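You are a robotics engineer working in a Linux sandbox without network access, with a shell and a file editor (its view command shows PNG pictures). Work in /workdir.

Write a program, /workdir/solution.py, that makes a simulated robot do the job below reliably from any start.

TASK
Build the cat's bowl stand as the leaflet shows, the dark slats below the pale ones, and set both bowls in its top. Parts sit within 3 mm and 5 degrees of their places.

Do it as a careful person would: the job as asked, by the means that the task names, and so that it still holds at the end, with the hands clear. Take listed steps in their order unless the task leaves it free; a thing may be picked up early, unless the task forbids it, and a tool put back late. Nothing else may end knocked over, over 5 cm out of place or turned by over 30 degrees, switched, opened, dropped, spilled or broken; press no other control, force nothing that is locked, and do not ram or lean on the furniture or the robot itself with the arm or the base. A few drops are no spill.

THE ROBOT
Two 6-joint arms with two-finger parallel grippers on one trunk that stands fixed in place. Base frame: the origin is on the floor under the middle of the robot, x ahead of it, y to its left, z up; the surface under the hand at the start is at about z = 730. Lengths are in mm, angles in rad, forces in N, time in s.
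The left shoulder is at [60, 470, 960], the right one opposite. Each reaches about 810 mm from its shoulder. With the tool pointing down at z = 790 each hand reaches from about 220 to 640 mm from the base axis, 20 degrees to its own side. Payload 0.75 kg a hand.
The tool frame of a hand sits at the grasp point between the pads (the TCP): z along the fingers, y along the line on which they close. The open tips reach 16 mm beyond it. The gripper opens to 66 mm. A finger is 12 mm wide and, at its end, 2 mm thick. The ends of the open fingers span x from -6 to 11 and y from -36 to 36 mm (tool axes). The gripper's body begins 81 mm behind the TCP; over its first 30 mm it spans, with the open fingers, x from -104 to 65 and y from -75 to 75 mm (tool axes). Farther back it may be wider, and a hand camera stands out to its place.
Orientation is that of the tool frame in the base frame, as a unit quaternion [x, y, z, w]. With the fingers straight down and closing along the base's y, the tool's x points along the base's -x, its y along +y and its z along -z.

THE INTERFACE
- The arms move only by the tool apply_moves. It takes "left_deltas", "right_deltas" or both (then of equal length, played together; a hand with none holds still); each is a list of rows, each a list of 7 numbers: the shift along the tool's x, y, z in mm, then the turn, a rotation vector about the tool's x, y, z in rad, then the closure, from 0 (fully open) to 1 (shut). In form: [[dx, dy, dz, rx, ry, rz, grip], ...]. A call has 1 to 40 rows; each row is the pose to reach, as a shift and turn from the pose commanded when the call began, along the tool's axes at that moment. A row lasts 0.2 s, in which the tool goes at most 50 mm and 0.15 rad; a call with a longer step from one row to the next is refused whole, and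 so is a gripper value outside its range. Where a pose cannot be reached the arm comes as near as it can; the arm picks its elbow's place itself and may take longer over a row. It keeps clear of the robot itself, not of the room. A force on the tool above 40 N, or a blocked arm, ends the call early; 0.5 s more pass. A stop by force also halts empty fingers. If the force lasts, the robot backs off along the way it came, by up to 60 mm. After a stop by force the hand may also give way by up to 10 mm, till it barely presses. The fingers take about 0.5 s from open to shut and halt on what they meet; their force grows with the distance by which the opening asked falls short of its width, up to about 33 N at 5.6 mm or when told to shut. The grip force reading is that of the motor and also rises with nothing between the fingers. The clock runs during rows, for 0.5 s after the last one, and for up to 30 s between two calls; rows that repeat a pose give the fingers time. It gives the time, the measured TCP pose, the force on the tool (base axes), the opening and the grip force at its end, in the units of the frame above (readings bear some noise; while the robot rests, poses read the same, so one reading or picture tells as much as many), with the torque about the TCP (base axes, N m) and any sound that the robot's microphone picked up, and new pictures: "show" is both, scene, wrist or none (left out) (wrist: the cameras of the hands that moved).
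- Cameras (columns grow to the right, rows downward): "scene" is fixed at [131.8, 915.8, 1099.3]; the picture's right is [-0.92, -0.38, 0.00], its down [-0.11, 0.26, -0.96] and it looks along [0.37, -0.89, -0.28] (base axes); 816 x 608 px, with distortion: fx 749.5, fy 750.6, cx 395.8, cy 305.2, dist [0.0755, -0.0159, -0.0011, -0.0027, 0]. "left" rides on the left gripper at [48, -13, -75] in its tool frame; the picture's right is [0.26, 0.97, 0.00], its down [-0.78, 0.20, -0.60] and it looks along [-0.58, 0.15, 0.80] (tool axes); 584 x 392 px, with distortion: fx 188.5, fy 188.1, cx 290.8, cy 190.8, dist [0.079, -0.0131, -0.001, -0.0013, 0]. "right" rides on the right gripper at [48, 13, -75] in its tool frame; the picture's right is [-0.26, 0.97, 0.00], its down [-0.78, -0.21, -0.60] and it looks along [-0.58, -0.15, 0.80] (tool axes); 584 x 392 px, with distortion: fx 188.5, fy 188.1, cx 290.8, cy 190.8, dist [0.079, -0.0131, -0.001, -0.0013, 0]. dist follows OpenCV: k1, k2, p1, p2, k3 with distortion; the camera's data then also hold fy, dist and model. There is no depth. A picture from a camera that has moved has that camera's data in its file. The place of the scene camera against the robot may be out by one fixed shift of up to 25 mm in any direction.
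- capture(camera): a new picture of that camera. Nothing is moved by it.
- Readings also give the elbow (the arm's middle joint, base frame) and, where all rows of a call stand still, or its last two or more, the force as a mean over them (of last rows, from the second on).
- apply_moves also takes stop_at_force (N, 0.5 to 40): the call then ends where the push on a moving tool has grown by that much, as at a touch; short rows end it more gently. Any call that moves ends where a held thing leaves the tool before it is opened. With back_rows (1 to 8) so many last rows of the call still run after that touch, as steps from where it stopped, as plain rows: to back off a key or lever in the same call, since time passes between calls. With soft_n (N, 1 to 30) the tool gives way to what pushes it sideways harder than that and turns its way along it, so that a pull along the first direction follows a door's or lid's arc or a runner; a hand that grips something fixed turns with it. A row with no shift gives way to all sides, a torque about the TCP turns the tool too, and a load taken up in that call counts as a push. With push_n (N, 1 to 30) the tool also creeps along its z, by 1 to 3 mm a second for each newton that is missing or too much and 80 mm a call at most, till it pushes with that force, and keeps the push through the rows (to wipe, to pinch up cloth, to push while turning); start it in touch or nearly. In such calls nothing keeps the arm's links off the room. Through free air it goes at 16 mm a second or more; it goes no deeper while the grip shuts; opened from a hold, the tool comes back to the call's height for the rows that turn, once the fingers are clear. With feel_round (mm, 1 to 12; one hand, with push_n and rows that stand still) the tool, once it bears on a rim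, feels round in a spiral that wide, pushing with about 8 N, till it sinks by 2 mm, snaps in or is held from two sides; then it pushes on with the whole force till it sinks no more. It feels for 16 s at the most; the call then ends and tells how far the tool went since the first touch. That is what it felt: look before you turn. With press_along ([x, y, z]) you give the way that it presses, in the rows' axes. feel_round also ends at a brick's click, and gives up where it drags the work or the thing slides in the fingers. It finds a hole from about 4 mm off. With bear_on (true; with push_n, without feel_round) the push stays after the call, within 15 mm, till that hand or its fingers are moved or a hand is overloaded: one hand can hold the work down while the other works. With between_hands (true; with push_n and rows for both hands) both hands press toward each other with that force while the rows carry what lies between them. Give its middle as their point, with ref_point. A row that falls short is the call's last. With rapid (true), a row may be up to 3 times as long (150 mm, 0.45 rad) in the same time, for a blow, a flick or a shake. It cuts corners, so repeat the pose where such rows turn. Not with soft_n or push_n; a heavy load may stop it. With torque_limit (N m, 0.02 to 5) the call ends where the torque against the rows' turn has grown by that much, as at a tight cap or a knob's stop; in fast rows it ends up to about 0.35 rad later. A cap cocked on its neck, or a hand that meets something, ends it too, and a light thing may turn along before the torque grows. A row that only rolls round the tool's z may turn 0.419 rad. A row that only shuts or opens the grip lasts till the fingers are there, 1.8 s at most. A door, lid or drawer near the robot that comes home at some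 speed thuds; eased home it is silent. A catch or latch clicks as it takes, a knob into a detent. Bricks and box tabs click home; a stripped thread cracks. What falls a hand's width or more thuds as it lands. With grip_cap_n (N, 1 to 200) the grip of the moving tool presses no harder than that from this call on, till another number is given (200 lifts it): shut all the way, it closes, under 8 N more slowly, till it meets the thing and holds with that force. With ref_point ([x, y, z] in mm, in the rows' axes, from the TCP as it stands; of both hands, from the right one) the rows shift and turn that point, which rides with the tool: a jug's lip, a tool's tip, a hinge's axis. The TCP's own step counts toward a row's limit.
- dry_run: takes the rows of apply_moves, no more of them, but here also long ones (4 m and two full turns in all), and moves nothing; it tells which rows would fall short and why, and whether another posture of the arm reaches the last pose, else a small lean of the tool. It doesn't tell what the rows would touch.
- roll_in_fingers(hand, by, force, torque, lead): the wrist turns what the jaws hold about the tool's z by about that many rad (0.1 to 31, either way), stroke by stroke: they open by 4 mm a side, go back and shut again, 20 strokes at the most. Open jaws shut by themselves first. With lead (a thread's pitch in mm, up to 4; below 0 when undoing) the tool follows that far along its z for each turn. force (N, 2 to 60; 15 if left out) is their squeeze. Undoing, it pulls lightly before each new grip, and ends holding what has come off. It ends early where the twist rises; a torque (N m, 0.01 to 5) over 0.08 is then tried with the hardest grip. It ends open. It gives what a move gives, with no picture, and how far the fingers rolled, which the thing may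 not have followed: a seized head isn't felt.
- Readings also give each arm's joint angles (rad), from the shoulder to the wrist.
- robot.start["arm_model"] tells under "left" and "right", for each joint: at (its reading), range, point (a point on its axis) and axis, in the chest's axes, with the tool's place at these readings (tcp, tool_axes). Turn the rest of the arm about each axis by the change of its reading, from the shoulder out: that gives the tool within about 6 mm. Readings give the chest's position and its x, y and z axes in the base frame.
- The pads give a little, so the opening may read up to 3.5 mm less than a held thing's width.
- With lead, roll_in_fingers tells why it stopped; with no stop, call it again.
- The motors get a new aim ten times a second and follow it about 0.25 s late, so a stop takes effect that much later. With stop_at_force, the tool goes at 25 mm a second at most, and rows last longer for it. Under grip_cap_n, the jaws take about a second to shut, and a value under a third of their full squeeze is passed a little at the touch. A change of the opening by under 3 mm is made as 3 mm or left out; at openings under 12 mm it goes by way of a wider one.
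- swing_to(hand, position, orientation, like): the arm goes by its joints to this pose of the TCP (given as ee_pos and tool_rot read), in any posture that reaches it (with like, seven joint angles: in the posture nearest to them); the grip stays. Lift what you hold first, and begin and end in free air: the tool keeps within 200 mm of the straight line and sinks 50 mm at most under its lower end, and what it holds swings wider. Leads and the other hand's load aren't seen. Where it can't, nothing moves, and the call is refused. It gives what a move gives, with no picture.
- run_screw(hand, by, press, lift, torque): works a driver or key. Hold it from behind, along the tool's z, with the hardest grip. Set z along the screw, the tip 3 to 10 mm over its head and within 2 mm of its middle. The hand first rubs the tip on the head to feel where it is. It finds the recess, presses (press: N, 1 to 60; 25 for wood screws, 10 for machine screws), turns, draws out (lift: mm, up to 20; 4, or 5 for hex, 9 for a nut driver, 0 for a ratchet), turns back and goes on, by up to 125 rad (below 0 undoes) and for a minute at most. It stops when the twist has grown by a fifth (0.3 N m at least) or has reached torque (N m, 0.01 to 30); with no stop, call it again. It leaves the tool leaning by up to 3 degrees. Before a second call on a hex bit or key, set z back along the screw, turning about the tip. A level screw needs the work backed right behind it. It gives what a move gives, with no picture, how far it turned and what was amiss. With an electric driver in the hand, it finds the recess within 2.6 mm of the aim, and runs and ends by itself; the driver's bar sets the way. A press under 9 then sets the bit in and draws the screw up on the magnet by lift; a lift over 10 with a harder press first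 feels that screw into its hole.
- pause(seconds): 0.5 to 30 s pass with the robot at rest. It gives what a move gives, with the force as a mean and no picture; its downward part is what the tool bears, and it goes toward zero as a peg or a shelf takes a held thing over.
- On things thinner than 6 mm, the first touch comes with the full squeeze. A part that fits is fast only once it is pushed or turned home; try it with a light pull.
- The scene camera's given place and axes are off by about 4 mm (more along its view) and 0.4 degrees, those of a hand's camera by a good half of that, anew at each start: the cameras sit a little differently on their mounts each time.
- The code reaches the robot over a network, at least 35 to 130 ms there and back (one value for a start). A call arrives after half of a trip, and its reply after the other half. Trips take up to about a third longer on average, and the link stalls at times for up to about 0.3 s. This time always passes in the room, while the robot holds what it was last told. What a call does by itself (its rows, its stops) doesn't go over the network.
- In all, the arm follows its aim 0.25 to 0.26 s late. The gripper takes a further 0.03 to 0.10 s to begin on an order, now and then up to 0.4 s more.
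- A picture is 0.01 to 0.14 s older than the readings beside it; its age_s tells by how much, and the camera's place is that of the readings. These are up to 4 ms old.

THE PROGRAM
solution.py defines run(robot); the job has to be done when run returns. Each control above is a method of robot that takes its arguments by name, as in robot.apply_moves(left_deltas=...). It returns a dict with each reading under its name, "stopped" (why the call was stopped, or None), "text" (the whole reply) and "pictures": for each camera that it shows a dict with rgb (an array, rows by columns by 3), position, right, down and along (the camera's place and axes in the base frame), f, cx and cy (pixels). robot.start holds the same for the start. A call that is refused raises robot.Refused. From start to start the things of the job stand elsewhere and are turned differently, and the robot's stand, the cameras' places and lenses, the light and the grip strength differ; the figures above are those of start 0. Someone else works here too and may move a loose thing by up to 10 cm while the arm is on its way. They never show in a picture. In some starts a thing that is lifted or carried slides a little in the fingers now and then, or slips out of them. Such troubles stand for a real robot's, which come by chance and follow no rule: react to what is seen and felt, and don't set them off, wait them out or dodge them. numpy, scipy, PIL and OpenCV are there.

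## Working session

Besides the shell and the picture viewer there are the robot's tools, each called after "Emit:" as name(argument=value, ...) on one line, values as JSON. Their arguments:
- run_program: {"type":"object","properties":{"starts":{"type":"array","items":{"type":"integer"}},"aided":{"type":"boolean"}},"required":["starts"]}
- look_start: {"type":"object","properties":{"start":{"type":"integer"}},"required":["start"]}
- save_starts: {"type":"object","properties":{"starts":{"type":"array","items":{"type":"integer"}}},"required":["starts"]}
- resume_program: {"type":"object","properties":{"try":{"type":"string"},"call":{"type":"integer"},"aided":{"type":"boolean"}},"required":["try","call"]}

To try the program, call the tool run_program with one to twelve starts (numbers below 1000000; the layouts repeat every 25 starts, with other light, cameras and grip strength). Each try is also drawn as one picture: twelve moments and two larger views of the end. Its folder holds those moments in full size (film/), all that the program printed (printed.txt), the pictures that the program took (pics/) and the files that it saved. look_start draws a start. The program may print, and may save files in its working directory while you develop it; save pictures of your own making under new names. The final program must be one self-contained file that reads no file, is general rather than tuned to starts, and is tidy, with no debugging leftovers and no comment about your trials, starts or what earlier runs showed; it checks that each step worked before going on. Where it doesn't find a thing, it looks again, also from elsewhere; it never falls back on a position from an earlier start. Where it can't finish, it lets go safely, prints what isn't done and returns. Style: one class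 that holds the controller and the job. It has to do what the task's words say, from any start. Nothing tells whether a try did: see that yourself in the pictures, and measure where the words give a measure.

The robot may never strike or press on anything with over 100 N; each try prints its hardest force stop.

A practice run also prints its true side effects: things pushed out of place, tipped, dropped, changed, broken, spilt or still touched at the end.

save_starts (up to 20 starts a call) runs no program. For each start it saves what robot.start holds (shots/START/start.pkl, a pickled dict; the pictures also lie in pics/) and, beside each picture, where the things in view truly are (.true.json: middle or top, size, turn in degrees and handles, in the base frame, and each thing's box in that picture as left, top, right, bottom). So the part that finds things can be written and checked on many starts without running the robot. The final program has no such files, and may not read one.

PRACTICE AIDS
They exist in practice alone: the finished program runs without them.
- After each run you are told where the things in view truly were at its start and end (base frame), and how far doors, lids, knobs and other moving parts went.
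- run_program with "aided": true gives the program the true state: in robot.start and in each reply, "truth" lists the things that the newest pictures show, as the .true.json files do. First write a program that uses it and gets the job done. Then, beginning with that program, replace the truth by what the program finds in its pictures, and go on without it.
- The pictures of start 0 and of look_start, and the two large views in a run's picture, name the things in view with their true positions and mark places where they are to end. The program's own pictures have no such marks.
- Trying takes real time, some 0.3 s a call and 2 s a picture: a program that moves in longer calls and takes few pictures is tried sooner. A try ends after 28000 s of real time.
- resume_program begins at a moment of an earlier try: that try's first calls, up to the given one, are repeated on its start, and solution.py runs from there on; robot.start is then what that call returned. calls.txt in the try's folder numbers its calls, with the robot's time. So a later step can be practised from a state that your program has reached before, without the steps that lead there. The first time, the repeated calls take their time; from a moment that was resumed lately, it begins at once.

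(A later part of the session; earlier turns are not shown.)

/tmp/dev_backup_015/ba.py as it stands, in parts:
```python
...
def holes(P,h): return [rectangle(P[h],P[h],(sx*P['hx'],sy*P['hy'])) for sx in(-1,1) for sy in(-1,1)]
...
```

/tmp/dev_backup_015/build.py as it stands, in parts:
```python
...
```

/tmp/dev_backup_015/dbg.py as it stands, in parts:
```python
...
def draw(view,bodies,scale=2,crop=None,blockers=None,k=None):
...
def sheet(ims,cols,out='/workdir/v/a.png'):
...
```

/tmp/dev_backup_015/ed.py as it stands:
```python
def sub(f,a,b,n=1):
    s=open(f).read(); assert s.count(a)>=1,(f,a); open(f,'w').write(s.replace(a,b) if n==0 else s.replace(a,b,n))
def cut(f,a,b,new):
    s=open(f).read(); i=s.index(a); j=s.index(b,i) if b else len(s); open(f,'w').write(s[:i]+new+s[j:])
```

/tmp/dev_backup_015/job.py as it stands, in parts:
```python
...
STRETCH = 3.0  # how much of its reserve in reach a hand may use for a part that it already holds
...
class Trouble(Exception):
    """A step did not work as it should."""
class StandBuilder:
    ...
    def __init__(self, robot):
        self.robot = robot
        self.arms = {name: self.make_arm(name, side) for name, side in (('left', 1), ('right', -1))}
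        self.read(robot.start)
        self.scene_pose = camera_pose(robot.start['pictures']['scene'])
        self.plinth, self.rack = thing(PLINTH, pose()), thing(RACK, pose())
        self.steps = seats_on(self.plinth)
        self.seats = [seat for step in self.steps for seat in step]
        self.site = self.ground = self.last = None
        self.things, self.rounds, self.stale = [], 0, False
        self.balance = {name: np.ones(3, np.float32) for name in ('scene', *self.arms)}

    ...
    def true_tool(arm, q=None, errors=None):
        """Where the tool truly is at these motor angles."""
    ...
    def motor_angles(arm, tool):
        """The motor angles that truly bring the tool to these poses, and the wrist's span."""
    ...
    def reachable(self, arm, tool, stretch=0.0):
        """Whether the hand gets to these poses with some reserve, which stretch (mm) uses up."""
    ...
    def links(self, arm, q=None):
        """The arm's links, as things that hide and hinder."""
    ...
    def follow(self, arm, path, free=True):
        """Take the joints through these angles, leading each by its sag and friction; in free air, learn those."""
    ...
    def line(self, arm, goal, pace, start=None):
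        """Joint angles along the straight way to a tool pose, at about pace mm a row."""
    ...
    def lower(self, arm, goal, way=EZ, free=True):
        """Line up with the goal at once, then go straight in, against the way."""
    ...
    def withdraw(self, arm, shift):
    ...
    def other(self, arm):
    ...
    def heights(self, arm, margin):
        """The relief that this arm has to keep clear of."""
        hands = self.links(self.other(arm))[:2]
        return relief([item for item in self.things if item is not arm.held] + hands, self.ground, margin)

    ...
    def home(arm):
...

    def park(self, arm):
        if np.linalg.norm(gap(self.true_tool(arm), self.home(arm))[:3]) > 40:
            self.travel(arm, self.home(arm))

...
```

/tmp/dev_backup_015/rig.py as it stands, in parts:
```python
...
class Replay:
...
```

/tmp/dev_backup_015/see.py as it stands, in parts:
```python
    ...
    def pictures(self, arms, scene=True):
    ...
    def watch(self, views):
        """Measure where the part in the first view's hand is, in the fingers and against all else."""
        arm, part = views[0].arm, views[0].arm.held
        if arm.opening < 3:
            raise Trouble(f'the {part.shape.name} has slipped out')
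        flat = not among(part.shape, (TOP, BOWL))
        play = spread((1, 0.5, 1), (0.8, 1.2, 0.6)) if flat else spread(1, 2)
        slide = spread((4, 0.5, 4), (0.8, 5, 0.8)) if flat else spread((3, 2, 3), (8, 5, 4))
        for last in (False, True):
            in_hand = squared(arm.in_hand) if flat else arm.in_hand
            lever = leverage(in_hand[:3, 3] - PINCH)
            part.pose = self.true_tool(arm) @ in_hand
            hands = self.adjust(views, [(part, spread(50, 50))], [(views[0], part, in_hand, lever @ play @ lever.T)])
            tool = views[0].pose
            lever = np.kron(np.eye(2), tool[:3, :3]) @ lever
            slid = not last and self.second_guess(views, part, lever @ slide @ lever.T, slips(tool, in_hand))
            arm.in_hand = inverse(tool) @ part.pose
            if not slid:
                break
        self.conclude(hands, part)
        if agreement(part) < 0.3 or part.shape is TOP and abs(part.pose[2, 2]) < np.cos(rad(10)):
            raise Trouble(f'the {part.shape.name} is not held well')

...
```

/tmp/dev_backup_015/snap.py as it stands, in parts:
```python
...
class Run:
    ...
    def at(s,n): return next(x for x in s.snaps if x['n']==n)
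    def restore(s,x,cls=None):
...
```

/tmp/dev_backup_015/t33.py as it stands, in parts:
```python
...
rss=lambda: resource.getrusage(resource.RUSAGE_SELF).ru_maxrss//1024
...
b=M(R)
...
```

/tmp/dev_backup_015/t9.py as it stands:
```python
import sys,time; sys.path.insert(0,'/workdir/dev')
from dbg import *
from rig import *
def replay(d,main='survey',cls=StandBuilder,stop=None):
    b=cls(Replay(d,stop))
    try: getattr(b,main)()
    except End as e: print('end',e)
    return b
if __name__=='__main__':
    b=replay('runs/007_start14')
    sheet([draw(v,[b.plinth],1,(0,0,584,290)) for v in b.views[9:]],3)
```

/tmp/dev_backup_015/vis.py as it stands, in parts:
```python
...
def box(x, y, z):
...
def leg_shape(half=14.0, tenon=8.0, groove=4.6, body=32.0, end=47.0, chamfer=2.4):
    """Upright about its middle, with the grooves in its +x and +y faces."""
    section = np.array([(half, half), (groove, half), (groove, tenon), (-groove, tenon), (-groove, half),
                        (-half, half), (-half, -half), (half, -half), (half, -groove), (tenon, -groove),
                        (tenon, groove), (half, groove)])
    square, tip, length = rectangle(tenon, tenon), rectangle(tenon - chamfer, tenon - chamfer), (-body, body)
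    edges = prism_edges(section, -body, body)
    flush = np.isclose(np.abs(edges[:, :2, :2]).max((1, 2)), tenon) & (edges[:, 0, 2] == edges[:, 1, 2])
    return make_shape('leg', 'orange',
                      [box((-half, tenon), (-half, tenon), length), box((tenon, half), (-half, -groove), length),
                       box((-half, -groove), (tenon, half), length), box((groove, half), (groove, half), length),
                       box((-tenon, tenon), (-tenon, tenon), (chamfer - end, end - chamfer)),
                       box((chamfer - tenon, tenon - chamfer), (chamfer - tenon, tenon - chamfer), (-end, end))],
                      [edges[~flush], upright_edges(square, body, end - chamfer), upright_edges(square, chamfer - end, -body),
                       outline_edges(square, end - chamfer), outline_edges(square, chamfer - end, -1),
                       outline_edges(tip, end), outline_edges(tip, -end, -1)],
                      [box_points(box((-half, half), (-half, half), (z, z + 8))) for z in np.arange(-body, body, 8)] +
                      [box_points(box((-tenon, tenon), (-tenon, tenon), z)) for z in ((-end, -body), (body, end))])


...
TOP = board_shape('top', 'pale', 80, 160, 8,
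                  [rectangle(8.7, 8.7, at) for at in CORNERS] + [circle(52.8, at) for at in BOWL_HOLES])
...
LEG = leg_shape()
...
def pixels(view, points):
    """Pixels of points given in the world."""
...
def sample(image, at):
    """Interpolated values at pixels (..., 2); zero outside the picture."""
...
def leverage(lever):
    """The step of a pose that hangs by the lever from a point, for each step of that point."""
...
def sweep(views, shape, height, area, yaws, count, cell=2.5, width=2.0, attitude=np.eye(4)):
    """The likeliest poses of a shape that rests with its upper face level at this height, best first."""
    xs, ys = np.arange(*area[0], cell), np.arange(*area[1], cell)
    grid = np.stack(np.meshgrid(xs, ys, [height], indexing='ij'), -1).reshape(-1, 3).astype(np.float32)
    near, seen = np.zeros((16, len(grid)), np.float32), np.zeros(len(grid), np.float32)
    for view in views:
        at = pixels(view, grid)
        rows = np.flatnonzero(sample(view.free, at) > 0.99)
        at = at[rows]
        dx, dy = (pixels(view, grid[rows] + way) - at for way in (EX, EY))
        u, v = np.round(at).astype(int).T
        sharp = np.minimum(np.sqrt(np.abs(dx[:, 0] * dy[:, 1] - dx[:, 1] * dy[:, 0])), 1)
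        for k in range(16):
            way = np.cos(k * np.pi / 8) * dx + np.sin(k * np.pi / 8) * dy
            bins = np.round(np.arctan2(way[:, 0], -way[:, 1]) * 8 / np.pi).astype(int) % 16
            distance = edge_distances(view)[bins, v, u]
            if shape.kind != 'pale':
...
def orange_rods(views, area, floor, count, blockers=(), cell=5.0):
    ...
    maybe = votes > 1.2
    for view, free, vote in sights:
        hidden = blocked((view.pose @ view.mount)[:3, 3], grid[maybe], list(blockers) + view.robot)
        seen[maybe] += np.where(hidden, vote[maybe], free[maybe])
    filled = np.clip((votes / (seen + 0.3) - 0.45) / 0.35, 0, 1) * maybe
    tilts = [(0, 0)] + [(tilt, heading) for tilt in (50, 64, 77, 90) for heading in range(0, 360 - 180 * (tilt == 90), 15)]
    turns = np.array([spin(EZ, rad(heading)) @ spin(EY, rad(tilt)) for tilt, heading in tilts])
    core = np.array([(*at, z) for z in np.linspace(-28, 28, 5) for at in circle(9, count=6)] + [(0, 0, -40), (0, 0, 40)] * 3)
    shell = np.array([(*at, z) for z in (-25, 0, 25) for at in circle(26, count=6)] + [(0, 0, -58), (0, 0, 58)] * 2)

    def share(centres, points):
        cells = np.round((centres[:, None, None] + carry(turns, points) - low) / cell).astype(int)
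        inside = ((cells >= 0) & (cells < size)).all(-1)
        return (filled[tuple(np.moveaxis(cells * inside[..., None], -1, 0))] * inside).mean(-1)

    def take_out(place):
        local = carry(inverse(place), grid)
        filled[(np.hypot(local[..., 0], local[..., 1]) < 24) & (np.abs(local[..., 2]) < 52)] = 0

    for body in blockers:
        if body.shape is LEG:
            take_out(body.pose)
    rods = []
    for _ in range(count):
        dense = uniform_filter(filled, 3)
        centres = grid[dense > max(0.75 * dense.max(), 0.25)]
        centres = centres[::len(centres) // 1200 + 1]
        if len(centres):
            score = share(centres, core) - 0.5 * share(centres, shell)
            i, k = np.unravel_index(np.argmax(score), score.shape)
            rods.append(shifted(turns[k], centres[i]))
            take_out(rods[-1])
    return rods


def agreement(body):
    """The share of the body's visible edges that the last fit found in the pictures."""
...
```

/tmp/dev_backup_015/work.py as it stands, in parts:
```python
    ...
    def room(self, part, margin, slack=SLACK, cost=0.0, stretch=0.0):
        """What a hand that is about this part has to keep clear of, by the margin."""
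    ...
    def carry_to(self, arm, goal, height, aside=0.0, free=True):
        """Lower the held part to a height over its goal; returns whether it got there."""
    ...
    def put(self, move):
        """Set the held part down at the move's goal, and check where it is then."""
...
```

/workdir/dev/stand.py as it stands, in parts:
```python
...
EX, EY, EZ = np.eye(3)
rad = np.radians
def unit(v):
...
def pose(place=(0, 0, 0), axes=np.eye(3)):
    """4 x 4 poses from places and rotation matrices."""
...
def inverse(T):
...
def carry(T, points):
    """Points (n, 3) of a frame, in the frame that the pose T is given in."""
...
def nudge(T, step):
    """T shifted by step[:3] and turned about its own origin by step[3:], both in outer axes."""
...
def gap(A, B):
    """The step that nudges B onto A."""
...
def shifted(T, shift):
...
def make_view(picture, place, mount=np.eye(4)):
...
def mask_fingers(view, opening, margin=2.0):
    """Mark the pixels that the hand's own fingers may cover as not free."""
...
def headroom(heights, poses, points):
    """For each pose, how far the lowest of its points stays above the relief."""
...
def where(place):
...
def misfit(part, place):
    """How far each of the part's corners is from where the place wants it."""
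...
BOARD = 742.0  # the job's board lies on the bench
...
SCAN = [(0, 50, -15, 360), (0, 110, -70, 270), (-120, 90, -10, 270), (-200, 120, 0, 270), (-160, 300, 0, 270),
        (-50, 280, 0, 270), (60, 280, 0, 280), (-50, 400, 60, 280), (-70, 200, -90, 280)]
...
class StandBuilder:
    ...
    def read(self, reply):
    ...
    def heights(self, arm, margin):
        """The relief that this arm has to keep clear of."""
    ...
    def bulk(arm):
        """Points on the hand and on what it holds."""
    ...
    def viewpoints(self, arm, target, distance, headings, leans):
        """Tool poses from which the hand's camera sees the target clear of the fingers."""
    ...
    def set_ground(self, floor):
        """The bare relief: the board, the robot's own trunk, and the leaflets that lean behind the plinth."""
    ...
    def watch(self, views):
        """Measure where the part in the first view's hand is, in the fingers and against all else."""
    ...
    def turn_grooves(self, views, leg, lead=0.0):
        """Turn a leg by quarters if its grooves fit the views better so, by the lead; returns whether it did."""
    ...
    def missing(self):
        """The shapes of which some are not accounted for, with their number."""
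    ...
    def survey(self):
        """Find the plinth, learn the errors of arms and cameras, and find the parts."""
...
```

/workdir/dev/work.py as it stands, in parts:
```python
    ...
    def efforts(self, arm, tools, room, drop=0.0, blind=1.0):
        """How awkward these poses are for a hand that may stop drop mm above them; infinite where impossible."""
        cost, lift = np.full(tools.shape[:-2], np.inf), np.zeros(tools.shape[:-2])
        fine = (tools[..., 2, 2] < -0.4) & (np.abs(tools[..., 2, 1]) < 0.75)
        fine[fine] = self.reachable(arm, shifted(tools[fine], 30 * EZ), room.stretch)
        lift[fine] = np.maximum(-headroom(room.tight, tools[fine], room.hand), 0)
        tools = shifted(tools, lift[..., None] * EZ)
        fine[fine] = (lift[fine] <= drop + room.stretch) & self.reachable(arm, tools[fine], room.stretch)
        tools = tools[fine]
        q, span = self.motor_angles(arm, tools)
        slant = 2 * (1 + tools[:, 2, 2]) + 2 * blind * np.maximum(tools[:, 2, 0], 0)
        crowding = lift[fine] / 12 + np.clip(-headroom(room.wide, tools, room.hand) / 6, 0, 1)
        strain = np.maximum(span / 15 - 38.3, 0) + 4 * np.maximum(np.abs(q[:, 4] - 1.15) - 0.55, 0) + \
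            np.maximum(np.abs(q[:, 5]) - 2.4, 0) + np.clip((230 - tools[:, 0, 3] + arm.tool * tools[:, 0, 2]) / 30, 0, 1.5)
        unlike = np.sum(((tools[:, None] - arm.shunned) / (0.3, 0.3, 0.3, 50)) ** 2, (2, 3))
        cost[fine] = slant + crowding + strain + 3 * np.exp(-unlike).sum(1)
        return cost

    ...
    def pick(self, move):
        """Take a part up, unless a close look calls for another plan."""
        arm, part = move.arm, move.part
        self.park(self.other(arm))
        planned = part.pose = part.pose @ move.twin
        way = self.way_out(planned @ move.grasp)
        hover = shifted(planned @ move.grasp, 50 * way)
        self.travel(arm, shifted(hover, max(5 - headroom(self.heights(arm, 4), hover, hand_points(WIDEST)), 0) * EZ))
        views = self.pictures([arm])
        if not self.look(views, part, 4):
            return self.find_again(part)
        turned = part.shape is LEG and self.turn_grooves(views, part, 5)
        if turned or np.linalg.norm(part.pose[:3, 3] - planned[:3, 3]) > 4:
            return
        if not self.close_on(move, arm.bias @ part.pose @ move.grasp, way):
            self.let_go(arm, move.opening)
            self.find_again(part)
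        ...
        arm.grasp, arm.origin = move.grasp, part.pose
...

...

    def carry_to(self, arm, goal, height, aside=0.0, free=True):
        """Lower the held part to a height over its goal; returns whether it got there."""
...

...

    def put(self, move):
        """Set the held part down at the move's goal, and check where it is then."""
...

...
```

```bash
cd /workdir/dev; cat t33.py; python - <<'E'
from ed import *
# leg boxes overlap so that no seam lets a ray through
sub('vis.py',"""[box((-half, tenon), (-half, tenon), length), box((tenon, half), (-half, -groove), length),
                       box((-half, -groove), (tenon, half), length), box((groove, half), (groove, half), length),""",
"""[box((-half, tenon), (-half, tenon), length), box((-half, half), (-half, -groove), length),
                       box((-half, -groove), (-half, half), length), box((groove, half), (groove, half), length),""")
sub('job.py','''        """The relief that this arm has to keep clear of."""
        hands = self.links(self.other(arm))[:2]
''','''        """The relief that this arm has to keep clear of; a parked hand is high above its ways."""
        hands = [] if self.parked(self.other(arm)) else self.links(self.other(arm))[:2]
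''')
sub('job.py','''    def park(self, arm):
        if np.linalg.norm(gap(self.true_tool(arm), self.home(arm))[:3]) > 40:
''','''    def parked(self, arm):
        return np.linalg.norm(gap(self.true_tool(arm), self.home(arm))[:3]) < 40

    def park(self, arm):
        if not self.parked(arm):
''')
sub('work.py',"fine[fine] = self.reachable(arm, shifted(tools[fine], 30 * EZ), room.stretch)","fine[fine] = self.reachable(arm, shifted(tools[fine], (drop + 28) * EZ), room.stretch)")
E
cat > t37.py <<'E'
from snap import *
r=Run('015_start41'); b,views,part=r.restore(r.at(209)); arm=b.arms['right']
b.watch(views)
for h in (0,30,48,70,88):
    T=shifted(where(b.goal),h*EZ)@inverse(arm.in_hand); print(h,*b.motor_angles(arm,T),b.reachable(arm,T),b.reachable(arm,T,5))
print(arm.limits)
E
python build.py; python t37.py; python t36.py | grep -v grooved
```

```text
from t9 import *
import resource
exec(open('tracer.py').read())
rss=lambda: resource.getrusage(resource.RUSAGE_SELF).ru_maxrss//1024
print('import',rss())
R=Replay('/workdir/runs/'+sys.argv[1]); R.L=R.L[:60]; print('log',rss())
class M(StandBuilder):
    def search(s,views,shape,count):
        t=time.time(); r=super().search(views,shape,count); print(shape.name,r,rss(),'%.1f s'%(time.time()-t)); return r
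    def calibrate(s,site):
        print('find_plinth',rss()); r=super().calibrate(site); print('calibrate',rss()); return r
b=M(R)
try: b.survey()
except End as e: print('end',e)
print(rss(),b.missing()); t=time.time(); b.choose(b.steps[0]); print('plan',rss(),time.time()-t)
#209   watch rls 0.93 n=[ 67 140  34] [-0.2 -0.1 0.0|0.2 -0.2 -0.0] goal [0.0 -1.7 85.6|0.0 -0.1 -0.4]
0 [ 0.73  1.32  0.41  0.24  1.22 -0.89] 593.7489222780307 True True
30 [ 0.73  1.29  0.37  0.24  1.28 -0.88] 595.8790255305254 True True
48 [ 0.73  1.28  0.33  0.24  1.33 -0.87] 597.8764347954683 False True
70 [ 0.73  1.28  0.26  0.24  1.4  -0.85] 601.0411967702846 False False
88 [ 0.73  1.25  0.26  0.23  1.44 -0.85] 604.2143149840025 False False
[[-2.95 -1.58 -0.06 -1.86 -1.73 -2.9 ]
 [ 2.95  1.38  2.81  1.85  2.1   2.9 ]]
#45   look rs 0.83 n=[89 52] [0.2 0.2 0.1|-0.6 -0.2 0.2]
45 0 [[-0.0, -0.0, -1.0], [-0.9, 0.3, 0.0]] [[89.3, 73.8], [51.7, 46.0]] 49.3
45 1 [[-0.9, 0.3, 0.0], [0.0, 0.0, 1.0]] [[128.5, 69.3], [60.5, 45.1]] 19.8
45 2 [[0.0, 0.0, 1.0], [0.9, -0.3, -0.0]] [[128.5, 69.4], [51.9, 34.1]] 13.3
45 3 [[0.9, -0.3, -0.0], [-0.0, -0.0, -1.0]] [[89.3, 73.9], [43.2, 35.1]] 42.7
#49   look ls 0.86 n=[85 43] [-0.1 -0.0 -0.1|-0.2 -0.0 0.1]
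49 0 [[0.9, -0.3, 0.0], [-0.0, -0.0, -1.0]] [[85.5, 79.4], [43.2, 34.2]] 49.2
49 1 [[-0.0, -0.0, -1.0], [-0.9, 0.3, -0.0]] [[69.6, 63.4], [51.8, 46.7]] 49.3
49 2 [[-0.9, 0.3, -0.0], [0.0, 0.0, 1.0]] [[78.3, 58.7], [60.5, 45.9]] 35.2
49 3 [[0.0, 0.0, 1.0], [0.9, -0.3, 0.0]] [[94.2, 74.8], [52.0, 33.3]] 35.1
```

```bash
cd /workdir/dev; python - <<'E'
from ed import *
sub('work.py','''        turned = part.shape is LEG and self.turn_grooves(views, part, 5)
        if turned or np.linalg.norm(part.pose[:3, 3] - planned[:3, 3]) > 4:
            return
''','''        turned = part.shape is LEG and self.turn_grooves(views, part, 5 + 10 * self.replans)
        if turned or np.linalg.norm(part.pose[:3, 3] - planned[:3, 3]) > 4 + self.replans:
            self.replans += 1
            return
        self.replans = 0
''')
sub('job.py',"self.things, self.rounds, self.stale = [], 0, False","self.things, self.rounds, self.replans, self.stale = [], 0, 0, False")
cut('work.py','    def carry_to(','    def put(','''    def carry_to(self, arm, goal, height, free=True):
        """Lower the held part to a height over its goal; returns whether it got there."""
        arm.aim = arm.bias @ shifted(where(goal), height * EZ) @ inverse(arm.in_hand)
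        if not self.reachable(arm, arm.aim, STRETCH + 2):
            raise Trouble(f'the {goal.name} is out of reach with this grasp')
        self.lower(arm, arm.aim, free=free)
        return misfit(arm.held, goal)[:, 2].max() < height + 6

    def sweep_across(self, arm, goal):
        """Keep a part that has caught on a rim lightly pressed, and move it across its holes.

        A hand that is held up is also thrust away from its shoulder, so it is drawn back as well.
        """
        part, last = arm.held, arm.aim
        step = leverage(gap(last, part.pose)[:3]) @ (gap(where(goal), part.pose) * (2, 2, 0, 0, 0, 2))
        step[:3] += 0.2 * gap(self.true_tool(arm), last)[2] * unit((arm.shoulder - last[:3, 3]) * (1, 1, 0)) - 2 * EZ
        arm.aim = nudge(last, step)
        self.follow(arm, self.line(arm, arm.aim, 2, last)[1:], free=False)

    def thread(self, eyes, goal):
        """Bring the held part into the mouth of its holes or grooves, trying anew where it catches."""
        arm = eyes[0]
        for _ in range(3):
            self.watch(self.pictures(eyes))
            if self.carry_to(arm, goal, goal.entry + 7):
                if not goal.entry:
                    return
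                self.watch(self.pictures(eyes, scene=False))
                self.carry_to(arm, goal, goal.entry - 8, free=False)
                for sweeps in range(4):
                    self.watch(self.pictures(eyes))
                    off = misfit(arm.held, goal)
                    if off[:, 2].max() < goal.entry - 3.5:
                        return
                    if sweeps < 3 and np.abs(off.mean(0)[:2]).max() < 5:
                        self.sweep_across(arm, goal)
            self.withdraw(arm, (goal.entry + 22 - misfit(arm.held, goal)[:, 2].min()) * EZ)
        raise Trouble(f'the {goal.name} does not go in')

''')
sub('see.py','''        if agreement(part) < 0.3 or part.shape is TOP and abs(part.pose[2, 2]) < np.cos(rad(10)):
''','''        if agreement(part) < 0.3 or part.shape is TOP and abs(arm.in_hand[:3, 2] @ arm.grasp[2, :3]) < np.cos(rad(10)):
''')
sub('vis.py','''        centres = centres[::len(centres) // 1200 + 1]
        if len(centres):
            score = share(centres, core) - 0.5 * share(centres, shell)
''','''        centres = centres[::len(centres) // 1200 + 1]
        if len(centres):
            score = np.array([share(centre, core) - 0.5 * share(centre, shell) for centre in centres])
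''')
sub('vis.py','''    def share(centres, points):
        cells = np.round((centres[:, None, None] + carry(turns, points) - low) / cell).astype(int)
''','''    core, shell = carry(turns, core), carry(turns, shell)

    def share(centre, points):
        cells = np.round((centre + points - low) / cell).astype(int)
''')
sub('vis.py','''[(0, 0, -58), (0, 0, 58)] * 2)

    core, shell''','''[(0, 0, -58), (0, 0, 58)] * 2)
    core, shell''')
E
python build.py; python t33.py 015_start38
```

```text
import 102
log 206
find_plinth 213
calibrate 262
rack True 288 1.1 s
top True 290 1.6 s
leg True 399 3.3 s
dark slat True 399 1.0 s
pale slat True 399 1.0 s
end panel True 399 0.8 s
bowl True 399 0.9 s
leg False 404 2.5 s
454 [(namespace(name='leg', kind='orange', bevel=0.0, boxes=array([[[-14. , -14. , -32. ],
        [  8. ,   8. ,  32. ]],

       [[-14. , -14. , -32. ],
        [ 14. ,  -4.6,  32. ]],

       [[-14. , -14. , -32. ],
        [ -4.6,  14. ,  32. ]],

       [[  4.6,   4.6, -32. ],
        [ 14. ,  14. ,  32. ]],

       [[ -8. ,  -8. , -44.6],
        [  8. ,   8. ,  44.6]],

       [[ -5.6,  -5.6, -47. ],
        [  5.6,   5.6,  47. ]]]), edges=array([[[ 14. ,  14. ,  32. ],
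        [  4.6,  14. ,  32. ],
        [  0. ,   0. ,   1. ],
        [  0. ,   1. ,  -0. ]],

       [[  4.6,  14. ,  32. ],
        [  4.6,   8. ,  32. ],
        [  0. ,   0. ,   1. ],
        [ -1. ,   0. ,   0. ]],

       [[ -4.6,   8. ,  32. ],
        [ -4.6,  14. ,  32. ],
        [  0. ,   0. ,   1. ],
        [  1. ,   0. ,   0. ]],

       [[ -4.6,  14. ,  32. ],
        [-14. ,  14. ,  32. ],
        [  0. ,   0. ,   1. ],
        [  0. ,   1. ,  -0. ]],

       [[-14. ,  14. ,  32. ],
        [-14. , -14. ,  32. ],
        [  0. ,   0. ,   1. ],
        [ -1. ,   0. ,   0. ]],

       [[-14. , -14. ,  32. ],
        [ 14. , -14. ,  32. ],
        [  0. ,   0. ,   1. ],
        [  0. ,  -1. ,   0. ]],

       [[ 14. , -14. ,  32. ],
        [ 14. ,  -4.6,  32. ],
        [  0. ,   0. ,   1. ],
        [  1. ,   0. ,   0. ]],

       [[ 14. ,  -4.6,  32. ],
        [  8. ,  -4.6,  32. ],
        [  0. ,   0. ,   1. ],
        [  0. ,   1. ,  -0. ]],

       [[  8. ,   4.6,  32. ],
        [ 14. ,   4.6,  32. ],
        [  0. ,   0. ,   1. ],
        [  0. ,  -1. ,   0. ]],

       [[ 14. ,   4.6,  32. ],
        [ 14. ,  14. ,  32. ],
        [  0. ,   0. ,   1. ],
        [  1. ,   0. ,   0. ]],

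       [[ 14. ,  14. , -32. ],
        [  4.6,  14. , -32. ],
        [ -0. ,  -0. ,  -1. ],
        [  0. ,   1. ,  -0. ]],

       [[  4.6,  14. , -32. ],
        [  4.6,   8. , -32. ],
        [ -0. ,  -0. ,  -1. ],
        [ -1. ,   0. ,   0. ]],

       [[ -4.6,   8. , -32. ],
        [ -4.6,  14. , -32. ],
        [ -0. ,  -0. ,  -1. ],
        [  1. ,   0. ,   0. ]],

       [[ -4.6,  14. , -32. ],
        [-14. ,  14. , -32. ],
        [ -0. ,  -0. ,  -1. ],
        [  0. ,   1. ,  -0. ]],

       [[-14. ,  14. , -32. ],
        [-14. , -14. , -32. ],
        [ -0. ,  -0. ,  -1. ],
        [ -1. ,   0. ,   0. ]],

       [[-14. , -14. , -32. ],
        [ 14. , -14. , -32. ],
        [ -0. ,  -0. ,  -1. ],
        [  0. ,  -1. ,   0. ]],

       [[ 14. , -14. , -32. ],
        [ 14. ,  -4.6, -32. ],
        [ -0. ,  -0. ,  -1. ],
        [  1. ,   0. ,   0. ]],

       [[ 14. ,  -4.6, -32. ],
        [  8. ,  -4.6, -32. ],
        [ -0. ,  -0. ,  -1. ],
        [  0. ,   1. ,  -0. ]],

       [[  8. ,   4.6, -32. ],
        [ 14. ,   4.6, -32. ],
        [ -0. ,  -0. ,  -1. ],
        [  0. ,  -1. ,   0. ]],

       [[ 14. ,   4.6, -32. ],
        [ 14. ,  14. , -32. ],
        [ -0. ,  -0. ,  -1. ],
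        [  1. ,   0. ,   0. ]],

       [[ 14. ,  14. , -32. ],
        [ 14. ,  14. ,   0. ],
        [  0. ,   1. ,  -0. ],
        [  1. ,   0. ,   0. ]],

       [[ 14. ,  14. ,   0. ],
        [ 14. ,  14. ,  32. ],
        [  0. ,   1. ,  -0. ],
        [  1. ,   0. ,   0. ]],

       [[  4.6,  14. , -32. ],
        [  4.6,  14. ,   0. ],
        [ -1. ,   0. ,   0. ],
        [  0. ,   1. ,  -0. ]],

       [[  4.6,  14. ,   0. ],
        [  4.6,  14. ,  32. ],
        [ -1. ,   0. ,   0. ],
        [  0. ,   1. ,  -0. ]],

       [[  4.6,   8. , -32. ],
        [  4.6,   8. ,   0. ],
        [  0. ,   1. ,  -0. ],
        [ -1. ,   0. ,   0. ]],

       [[  4.6,   8. ,   0. ],
        [  4.6,   8. ,  32. ],
        [  0. ,   1. ,  -0. ],
        [ -1. ,   0. ,   0. ]],

       [[ -4.6,   8. , -32. ],
        [ -4.6,   8. ,   0. ],
        [  1. ,   0. ,   0. ],
        [  0. ,   1. ,  -0. ]],

       [[ -4.6,   8. ,   0. ],
        [ -4.6,   8. ,  32. ],
        [  1. ,   0. ,   0. ],
        [  0. ,   1. ,  -0. ]],

       [[ -4.6,  14. , -32. ],
        [ -4.6,  14. ,   0. ],
        [  0. ,   1. ,  -0. ],
        [  1. ,   0. ,   0. ]],

       [[ -4.6,  14. ,   0. ],
        [ -4.6,  14. ,  32. ],
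        [  0. ,   1. ,  -0. ],
        [  1. ,   0. ,   0. ]],

       [[-14. ,  14. , -32. ],
        [-14. ,  14. ,   0. ],
        [ -1. ,   0. ,   0. ],
        [  0. ,   1. ,  -0. ]],

       [[-14. ,  14. ,   0. ],
        [-14. ,  14. ,  32. ],
        [ -1. ,   0. ,   0. ],
        [  0. ,   1. ,  -0. ]],

       [[-14. , -14. , -32. ],
        [-14. , -14. ,   0. ],
        [  0. ,  -1. ,   0. ],
        [ -1. ,   0. ,   0. ]],

       [[-14. , -14. ,   0. ],
        [-14. , -14. ,  32. ],
        [  0. ,  -1. ,   0. ],
        [ -1. ,   0. ,   0. ]],

       [[ 14. , -14. , -32. ],
        [ 14. , -14. ,   0. ],
        [  1. ,   0. ,   0. ],
        [  0. ,  -1. ,   0. ]],

       [[ 14. , -14. ,   0. ],
        [ 14. , -14. ,  32. ],
        [  1. ,   0. ,   0. ],
        [  0. ,  -1. ,   0. ]],

       [[ 14. ,  -4.6, -32. ],
        [ 14. ,  -4.6,   0. ],
        [  0. ,   1. ,  -0. ],
        [  1. ,   0. ,   0. ]],

       [[ 14. ,  -4.6,   0. ],
        [ 14. ,  -4.6,  32. ],
        [  0. ,   1. ,  -0. ],
        [  1. ,   0. ,   0. ]],

       [[  8. ,  -4.6, -32. ],
        [  8. ,  -4.6,   0. ],
        [  1. ,   0. ,   0. ],
        [  0. ,   1. ,  -0. ]],

       [[  8. ,  -4.6,   0. ],
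        [  8. ,  -4.6,  32. ],
        [  1. ,   0. ,   0. ],
        [  0. ,   1. ,  -0. ]],

       [[  8. ,   4.6, -32. ],
        [  8. ,   4.6,   0. ],
        [  0. ,  -1. ,   0. ],
        [  1. ,   0. ,   0. ]],

       [[  8. ,   4.6,   0. ],
        [  8. ,   4.6,  32. ],
        [  0. ,  -1. ,   0. ],
        [  1. ,   0. ,   0. ]],

       [[ 14. ,   4.6, -32. ],
        [ 14. ,   4.6,   0. ],
        [  1. ,   0. ,   0. ],
        [  0. ,  -1. ,   0. ]],

       [[ 14. ,   4.6,   0. ],
        [ 14. ,   4.6,  32. ],
        [  1. ,   0. ,   0. ],
        [  0. ,  -1. ,   0. ]],

       [[  8. ,   8. ,  32. ],
        [  8. ,   8. ,  44.6],
        [  0. ,   1. ,  -0. ],
        [  1. ,   0. ,   0. ]],

       [[ -8. ,   8. ,  32. ],
        [ -8. ,   8. ,  44.6],
        [ -1. ,   0. ,   0. ],
        [  0. ,   1. ,  -0. ]],

       [[ -8. ,  -8. ,  32. ],
        [ -8. ,  -8. ,  44.6],
        [  0. ,  -1. ,   0. ],
        [ -1. ,   0. ,   0. ]],

       [[  8. ,  -8. ,  32. ],
        [  8. ,  -8. ,  44.6],
        [  1. ,   0. ,   0. ],
        [  0. ,  -1. ,   0. ]],

       [[  8. ,   8. , -44.6],
        [  8. ,   8. , -32. ],
        [  0. ,   1. ,  -0. ],
        [  1. ,   0. ,   0. ]],

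       [[ -8. ,   8. , -44.6],
        [ -8. ,   8. , -32. ],
        [ -1. ,   0. ,   0. ],
        [  0. ,   1. ,  -0. ]],

       [[ -8. ,  -8. , -44.6],
        [ -8. ,  -8. , -32. ],
        [  0. ,  -1. ,   0. ],
        [ -1. ,   0. ,   0. ]],

       [[  8. ,  -8. , -44.6],
        [  8. ,  -8. , -32. ],
        [  1. ,   0. ,   0. ],
        [  0. ,  -1. ,   0. ]],

       [[  8. ,   8. ,  44.6],
        [ -8. ,   8. ,  44.6],
        [  0. ,   0. ,   1. ],
        [  0. ,   1. ,  -0. ]],

       [[ -8. ,   8. ,  44.6],
        [ -8. ,  -8. ,  44.6],
        [  0. ,   0. ,   1. ],
        [ -1. ,   0. ,   0. ]],

       [[ -8. ,  -8. ,  44.6],
        [  8. ,  -8. ,  44.6],
        [  0. ,   0. ,   1. ],
        [  0. ,  -1. ,   0. ]],

       [[  8. ,  -8. ,  44.6],
        [  8. ,   8. ,  44.6],
        [  0. ,   0. ,   1. ],
        [  1. ,   0. ,   0. ]],

       [[  8. ,   8. , -44.6],
        [ -8. ,   8. , -44.6],
        [ -0. ,  -0. ,  -1. ],
        [  0. ,   1. ,  -0. ]],

       [[ -8. ,   8. , -44.6],
        [ -8. ,  -8. , -44.6],
        [ -0. ,  -0. ,  -1. ],
        [ -1. ,   0. ,   0. ]],

       [[ -8. ,  -8. , -44.6],
        [  8. ,  -8. , -44.6],
        [ -0. ,  -0. ,  -1. ],
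        [  0. ,  -1. ,   0. ]],

       [[  8. ,  -8. , -44.6],
        [  8. ,   8. , -44.6],
        [ -0. ,  -0. ,  -1. ],
        [  1. ,   0. ,   0. ]],

       [[  5.6,   5.6,  47. ],
        [ -5.6,   5.6,  47. ],
        [  0. ,   0. ,   1. ],
        [  0. ,   1. ,  -0. ]],

       [[ -5.6,   5.6,  47. ],
        [ -5.6,  -5.6,  47. ],
        [  0. ,   0. ,   1. ],
        [ -1. ,   0. ,   0. ]],

       [[ -5.6,  -5.6,  47. ],
        [  5.6,  -5.6,  47. ],
        [  0. ,   0. ,   1. ],
        [  0. ,  -1. ,   0. ]],

       [[  5.6,  -5.6,  47. ],
        [  5.6,   5.6,  47. ],
        [  0. ,   0. ,   1. ],
        [  1. ,   0. ,   0. ]],

       [[  5.6,   5.6, -47. ],
        [ -5.6,   5.6, -47. ],
        [ -0. ,  -0. ,  -1. ],
        [  0. ,   1. ,  -0. ]],

       [[ -5.6,   5.6, -47. ],
        [ -5.6,  -5.6, -47. ],
        [ -0. ,  -0. ,  -1. ],
        [ -1. ,   0. ,   0. ]],

       [[ -5.6,  -5.6, -47. ],
        [  5.6,  -5.6, -47. ],
        [ -0. ,  -0. ,  -1. ],
        [  0. ,  -1. ,   0. ]],

       [[  5.6,  -5.6, -47. ],
        [  5.6,   5.6, -47. ],
        [ -0. ,  -0. ,  -1. ],
        [  1. ,   0. ,   0. ]]]), lines=array([ 0,  1,  2,  3,  4,  5,  6,  7,  8,  9, 10, 11, 12, 13, 14, 15, 16, 17, 18, 19, 20, 20, 21, 21, 22, 22, 23, 23, 24, 24, 25, 25, 26, 26, 27, 27, 28, 28, 29, 29, 30, 30, 31, 31, 32, 33, 34, 35,
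       36, 37, 38, 39, 40, 41, 42, 43, 44, 45, 46, 47, 48, 49, 50, 51, 52, 53, 54, 55]), hulls=[array([[-14., -14., -32.],
       [-14., -14., -24.],
       [ 14., -14., -32.],
       [ 14., -14., -24.],
       [-14.,  14., -32.],
       [-14.,  14., -24.],
       [ 14.,  14., -32.],
       [ 14.,  14., -24.]]), array([[-14., -14., -24.],
       [-14., -14., -16.],
       [ 14., -14., -24.],
       [ 14., -14., -16.],
       [-14.,  14., -24.],
       [-14.,  14., -16.],
       [ 14.,  14., -24.],
       [ 14.,  14., -16.]]), array([[-14., -14., -16.],
       [-14., -14.,  -8.],
       [ 14., -14., -16.],
       [ 14., -14.,  -8.],
       [-14.,  14., -16.],
       [-14.,  14.,  -8.],
       [ 14.,  14., -16.],
       [ 14.,  14.,  -8.]]), array([[-14., -14.,  -8.],
       [-14., -14.,   0.],
       [ 14., -14.,  -8.],
       [ 14., -14.,   0.],
       [-14.,  14.,  -8.],
       [-14.,  14.,   0.],
       [ 14.,  14.,  -8.],
       [ 14.,  14.,   0.]]), array([[-14., -14.,   0.],
       [-14., -14.,   8.],
       [ 14., -14.,   0.],
       [ 14., -14.,   8.],
       [-14.,  14.,   0.],
       [-14.,  14.,   8.],
       [ 14.,  14.,   0.],
       [ 14.,  14.,   8.]]), array([[-14., -14.,   8.],
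       [-14., -14.,  16.],
       [ 14., -14.,   8.],
       [ 14., -14.,  16.],
       [-14.,  14.,   8.],
       [-14.,  14.,  16.],
       [ 14.,  14.,   8.],
       [ 14.,  14.,  16.]]), array([[-14., -14.,  16.],
       [-14., -14.,  24.],
       [ 14., -14.,  16.],
       [ 14., -14.,  24.],
       [-14.,  14.,  16.],
       [-14.,  14.,  24.],
       [ 14.,  14.,  16.],
       [ 14.,  14.,  24.]]), array([[-14., -14.,  24.],
       [-14., -14.,  32.],
       [ 14., -14.,  24.],
       [ 14., -14.,  32.],
       [-14.,  14.,  24.],
       [-14.,  14.,  32.],
       [ 14.,  14.,  24.],
       [ 14.,  14.,  32.]]), array([[ -8.,  -8., -47.],
       [ -8.,  -8., -32.],
       [  8.,  -8., -47.],
       [  8.,  -8., -32.],
       [ -8.,   8., -47.],
       [ -8.,   8., -32.],
       [  8.,   8., -47.],
       [  8.,   8., -32.]]), array([[-8., -8., 32.],
       [-8., -8., 47.],
       [ 8., -8., 32.],
       [ 8., -8., 47.],
       [-8.,  8., 32.],
       [-8.,  8., 47.],
       [ 8.,  8., 32.],
       [ 8.,  8., 47.]])], bounds=array([[-14., -14., -47.],
       [ 14.,  14.,  47.]]), points=array([[-14., -14., -32.],
       [-14., -14., -24.],
       [ 14., -14., -32.],
       [ 14., -14., -24.],
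       [-14.,  14., -32.],
       [-14.,  14., -24.],
       [ 14.,  14., -32.],
       [ 14.,  14., -24.],
       [-14., -14., -24.],
       [-14., -14., -16.],
       [ 14., -14., -24.],
       [ 14., -14., -16.],
       [-14.,  14., -24.],
       [-14.,  14., -16.],
       [ 14.,  14., -24.],
       [ 14.,  14., -16.],
       [-14., -14., -16.],
       [-14., -14.,  -8.],
       [ 14., -14., -16.],
       [ 14., -14.,  -8.],
       [-14.,  14., -16.],
       [-14.,  14.,  -8.],
       [ 14.,  14., -16.],
       [ 14.,  14.,  -8.],
       [-14., -14.,  -8.],
       [-14., -14.,   0.],
       [ 14., -14.,  -8.],
       [ 14., -14.,   0.],
       [-14.,  14.,  -8.],
       [-14.,  14.,   0.],
       [ 14.,  14.,  -8.],
       [ 14.,  14.,   0.],
       [-14., -14.,   0.],
       [-14., -14.,   8.],
       [ 14., -14.,   0.],
       [ 14., -14.,   8.],
       [-14.,  14.,   0.],
       [-14.,  14.,   8.],
       [ 14.,  14.,   0.],
       [ 14.,  14.,   8.],
       [-14., -14.,   8.],
       [-14., -14.,  16.],
       [ 14., -14.,   8.],
       [ 14., -14.,  16.],
       [-14.,  14.,   8.],
       [-14.,  14.,  16.],
       [ 14.,  14.,   8.],
       [ 14.,  14.,  16.],
       [-14., -14.,  16.],
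       [-14., -14.,  24.],
       [ 14., -14.,  16.],
       [ 14., -14.,  24.],
       [-14.,  14.,  16.],
       [-14.,  14.,  24.],
       [ 14.,  14.,  16.],
       [ 14.,  14.,  24.],
       [-14., -14.,  24.],
       [-14., -14.,  32.],
       [ 14., -14.,  24.],
       [ 14., -14.,  32.],
       [-14.,  14.,  24.],
       [-14.,  14.,  32.],
       [ 14.,  14.,  24.],
       [ 14.,  14.,  32.],
       [ -8.,  -8., -47.],
       [ -8.,  -8., -32.],
       [  8.,  -8., -47.],
       [  8.,  -8., -32.],
       [ -8.,   8., -47.],
       [ -8.,   8., -32.],
       [  8.,   8., -47.],
       [  8.,   8., -32.],
       [ -8.,  -8.,  32.],
       [ -8.,  -8.,  47.],
       [  8.,  -8.,  32.],
       [  8.,  -8.,  47.],
       [ -8.,   8.,  32.],
       [ -8.,   8.,  47.],
       [  8.,   8.,  32.],
       [  8.,   8.,  47.]]), grasps=array([[[  1.  ,   0.  ,  -0.  , -13.  ],
        [  0.  ,   1.  ,   0.  ,   0.  ],
        [  0.  ,   0.  ,   1.  , -37.  ],
        [  0.  ,   0.  ,   0.  ,   1.  ]],

       [[  0.99,   0.  ,  -0.13, -11.66],
        [  0.  ,   1.  ,   0.  ,   0.  ],
        [  0.13,   0.  ,   0.99, -37.37],
        [  0.  ,   0.  ,   0.  ,   1.  ]],

       [[  0.97,   0.  ,  -0.26, -10.29],
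        [  0.  ,   1.  ,   0.  ,   0.  ],
        [  0.26,   0.  ,   0.97, -37.57],
        [  0.  ,   0.  ,   0.  ,   1.  ]],

       ...,

       [[ -0.  ,   1.  ,  -0.  ,  -0.  ],
        [ -0.92,  -0.  ,  -0.38,  -2.44],
        [ -0.38,   0.  ,   0.92,  19.1 ],
        [  0.  ,   0.  ,   0.  ,   1.  ]],

       [[ -0.  ,   1.  ,  -0.  ,  -0.  ],
        [ -0.97,  -0.  ,  -0.26,  -3.53],
        [ -0.26,   0.  ,   0.97,  18.25],
        [  0.  ,   0.  ,   0.  ,   1.  ]],

       [[ -0.  ,   1.  ,  -0.  ,  -0.  ],
        [ -0.99,  -0.  ,  -0.13,  -4.72],
        [ -0.13,   0.  ,   0.99,  17.54],
        [  0.  ,   0.  ,   0.  ,   1.  ]]], shape=(5760, 4, 4)), width=28.0, twins=array([[[ 1.,  0.,  0.,  0.],
        [ 0.,  1.,  0.,  0.],
        [ 0.,  0.,  1.,  0.],
        [ 0.,  0.,  0.,  1.]],

       [[ 0.,  1.,  0.,  0.],
        [ 1.,  0., -0.,  0.],
        [-0.,  0., -1.,  0.],
        [ 0.,  0.,  0.,  1.]]]), grasp_cost=array([2.92, 2.92, 2.92, ..., 3.22, 3.22, 3.22], shape=(5760,))), 2)]
plan 454 1.745574951171875
```

```bash
cd /workdir/dev; python - <<'E'
from ed import *
sub('t33.py',"print(rss(),b.missing())","print(rss(),[(a.name,n) for a,n in b.missing()])")
sub('vis.py',"        at = pixels(view, grid)\n        free = sample(view.free, at) > 0.99\n        sights","        at = np.array([pixels(view, layer) for layer in grid], np.float32)\n        free = sample(view.free, at) > 0.99\n        sights")
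E
cat > t38.py <<'E'
from t9 import *
exec(open('tracer.py').read())
for run in sys.argv[1:]:
    R=Replay('/workdir/runs/'+run); R.L=R.L[:60]
    truth={tuple(t['centre']):t for _,_,r in R.L if not isinstance(r,str) for t in r.get('truth') or [] if 'leg' in t['name']}
    print(run,[(list(map(int,c)),t['tilt']) for c,t in truth.items()])
    class M(StandBuilder):
        def leg_candidates(s,views,count):
            s.v=views
            for sc,l in super().leg_candidates(views,count): print('  ',round(sc,2),l.pose[:3,3].round(),l.pose[2,2].round(2),l.support[:,0].round()); yield sc,l
        def forget(s,b): print('  forget',b.shape.name,b.pose[:3,3].round(),round(agreement(b),2)); super().forget(b)
    b=M(R)
    try: b.survey()
    except End as e: print('end',e)
    sheet([cv2.resize(draw(v,b.things,1),None,fx=.75,fy=.75,interpolation=cv2.INTER_AREA) for v in b.v[:4]+b.v[9:13]],4)
E
python build.py; python t38.py 015_start45 015_start38
```

```text
015_start45 [([353, 63, 789], 0), ([345, -38, 789], 0), ([371, 237, 789], 0), ([423, -102, 789], 0)]
   0.78 [ 461. -128.  789.] 1.0 [ 93. 114.  89.  54.  23.  37.]
   0.8 [409. 211. 789.] 1.0 [114.  73.  65.  36.  19.]
   0.81 [391.  36. 789.] 1.0 [105.  71.  49.]
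   0.12 [389. -53. 772.] 0.74 [124.  41.  32.  32.]
   0.22 [412. 243. 777.] 0.76 [46. 65. 45. 18. 26.]
   0.11 [395. -50. 770.] 0.58 [94. 71. 65. 48.]
   0.23 [414. 251. 760.] 0.5 [24. 18. 15. 11.  5.]
015_start38 [([347, 174, 789], 0), ([345, -83, 789], 0), ([348, 101, 789], 0), ([396, -244, 789], 0)]
   0.84 [364.  92. 789.] 1.0 [85. 82. 51. 51.]
   0.81 [ 411. -253.  790.] 1.0 [147.  53.  73.  31.]
   0.3 [ 365. -104.  796.] 1.0 [82. 35. 30. 10.]
   0.09 [756. 477. 840.] 0.06 [36. 45. 22. 15. 14.]
   0.28 [ 418. -271.  774.] 0.99 [90. 58. 42. 25.]
   0.21 [ 366. -101.  803.] 1.0 [57. 26. 21. 14.]
   0.11 [761. 475. 844.] 0.13 [37. 28. 29.  6.  3.]
   0.31 [ 420. -273.  774.] 0.97 [20. 26.  4.  5.]
```

View /workdir/v/a.png

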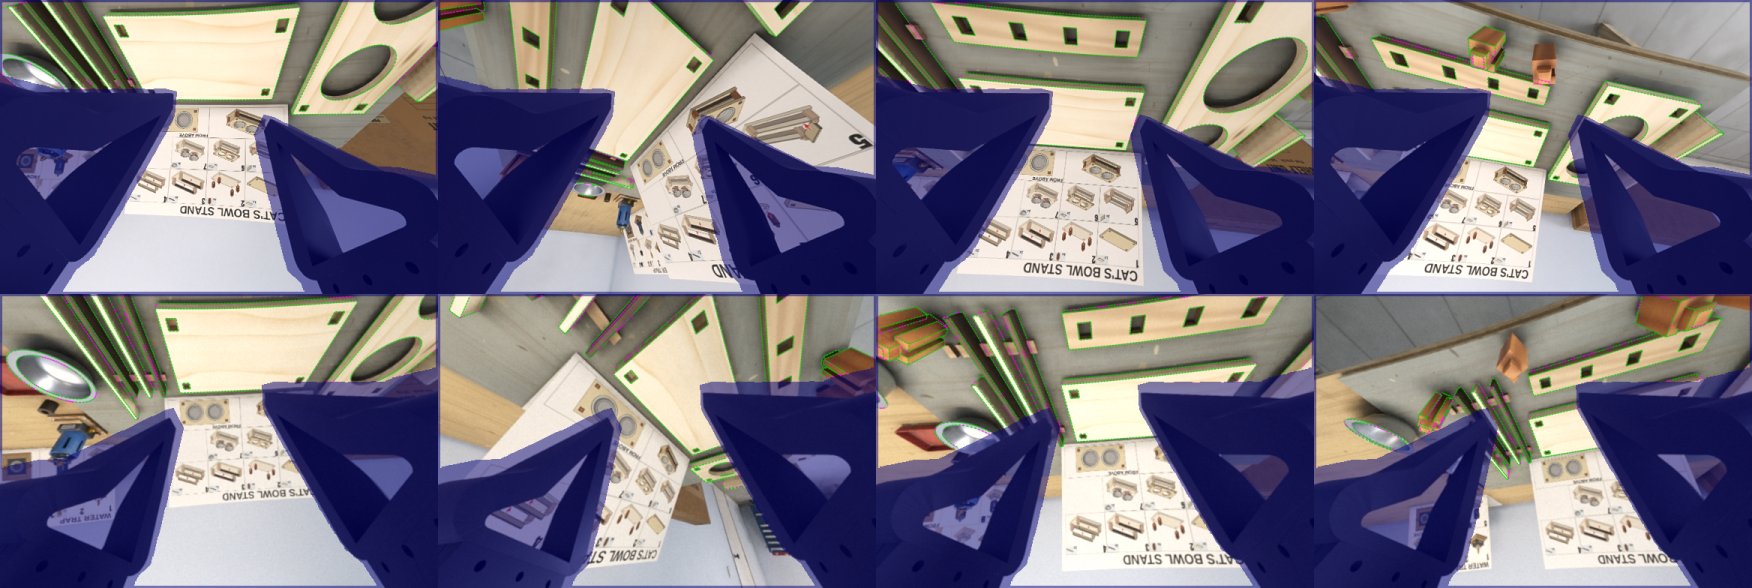

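```bash
cd /workdir/dev; cat > t39.py <<'E'
from snap import *
r=Run('015_start34'); b,views,part=r.restore(r.snaps[0])
b.things=[b.plinth]; b.set_ground(BOARD+110)
for a in b.arms.values(): a.q=b.motor_angles(a,b.home(a))[0]; a.opening=66
lens={}
for n,a in b.arms.items():
    v=make_view(b.robot.start['pictures'][n],pose(),a.mount); mask_fingers(v,66); lens[n]=v
xs,ys=np.arange(-260,141,40),np.arange(-480,481,40)
G=np.stack(np.meshgrid(xs,ys,indexing='ij'),-1).reshape(-1,2); P=np.c_[G+b.site[:2,3],np.full(len(G),BOARD+35)]
H={n:b.heights(a,12) for n,a in b.arms.items()}
def cover(x,y,heading,distance):
    out=np.zeros(len(P)); k=0
    for n,arm in b.arms.items():
        target=carry(b.site,np.array([[x,arm.side*y,0]]))[0]
        tools=b.viewpoints(arm,target,distance,rad(arm.side*heading),rad(np.arange(10,50,5)))
        tools=tools[b.reachable(arm,tools)]; tools=tools[headroom(H[n],tools,b.bulk(arm))>15]
        if len(tools):
            v=lens[n]; v.pose=tools[0]; at=pixels(v,P); d=np.linalg.norm(P-(v.pose@v.mount)[:3,3],axis=1)
            ok=np.all([sample(v.free,pixels(v,P+o))>.99 for o in ((0,0,35),(0,0,-35))],0)
            out+=ok*np.minimum(330/d,1)**2; k+=1
    return out,k
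C=sum(cover(*s)[0] for s in SCAN); print([cover(*s)[1] for s in SCAN])
def show(C):
    for row in C.reshape(len(xs),-1)[::-1]: print(' '.join('%d'%round(c) for c in row))
show(C)
if len(sys.argv)>1:
  opts=[(x,y,h,d) for x in range(-280,100,40) for y in range(-40,440,60) for h in (-120,-90,-60,-30,0,30,60,90,120) for d in (290,)]
  cs=[cover(*o)[0] for o in opts]
  for k in range(3):
    i=np.argmin([np.sum(np.exp(-(C+c)/1.5)) for c in cs]); print(opts[i]); C=C+cs[i]
  show(C)
E
python t39.py 1
```

```text
[2, 2, 2, 2, 2, 2, 2, 2, 2]
1 2 2 3 5 6 5 5 4 3 4 4 5 4 3 3 4 5 5 6 5 3 2 1 1
2 1 2 4 6 6 6 4 3 4 5 6 6 6 4 4 3 5 6 6 6 4 2 1 2
3 2 3 5 6 5 7 6 5 5 5 8 6 7 5 5 5 7 7 5 6 5 3 2 3
2 4 3 5 5 6 6 5 5 7 6 6 7 6 6 7 5 6 6 6 5 5 3 4 2
4 3 4 5 5 6 7 4 7 8 8 8 5 8 7 7 7 4 5 5 5 5 4 4 4
3 4 4 5 5 6 6 5 7 7 7 4 3 4 7 7 6 5 6 5 5 5 4 4 2
2 2 3 4 4 5 5 6 6 6 7 5 3 4 7 7 7 6 5 5 4 4 3 2 1
3 4 2 4 3 2 2 4 4 4 7 4 3 4 7 5 4 4 2 2 3 4 2 3 2
3 3 3 3 2 3 4 3 3 5 7 6 6 4 7 5 3 3 4 3 3 3 3 3 3
2 3 3 3 2 2 3 3 2 1 2 3 4 3 2 1 2 2 3 2 2 2 3 3 2
2 2 3 2 1 1 1 2 2 1 1 1 0 1 1 1 2 2 1 1 1 1 3 2 2
(-200, 380, -90, 290)
(-160, 380, -90, 290)
(-240, 380, -90, 290)
1 3 4 5 7 7 6 5 4 3 4 5 5 5 4 3 4 5 6 7 6 5 4 2 1
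2 3 5 7 7 7 6 5 4 4 5 7 7 7 5 5 4 6 7 7 7 7 5 3 2
4 5 5 7 7 6 7 7 6 6 6 9 7 8 7 6 6 7 7 6 7 7 5 5 4
5 7 6 8 5 6 6 6 7 8 7 8 9 7 7 8 7 6 7 7 6 8 6 7 5
7 6 7 9 6 6 7 5 9 9 10 10 7 10 9 9 9 5 6 6 6 8 7 7 7
6 7 7 8 5 7 7 7 9 9 10 6 5 7 10 9 8 7 7 7 6 7 7 7 5
5 6 6 7 5 8 7 9 9 9 10 7 6 7 9 10 9 9 7 7 5 6 6 6 4
5 7 6 7 6 6 5 7 7 7 9 7 6 7 10 8 7 7 5 6 6 6 6 7 4
4 6 6 6 6 7 8 6 6 8 9 8 8 6 9 8 6 6 7 7 7 6 6 6 4
2 6 6 7 5 6 7 6 5 3 4 5 6 5 4 3 5 5 7 6 5 5 6 6 2
2 6 6 6 3 4 3 4 5 3 3 3 2 3 3 3 5 4 3 4 3 4 6 6 2
```

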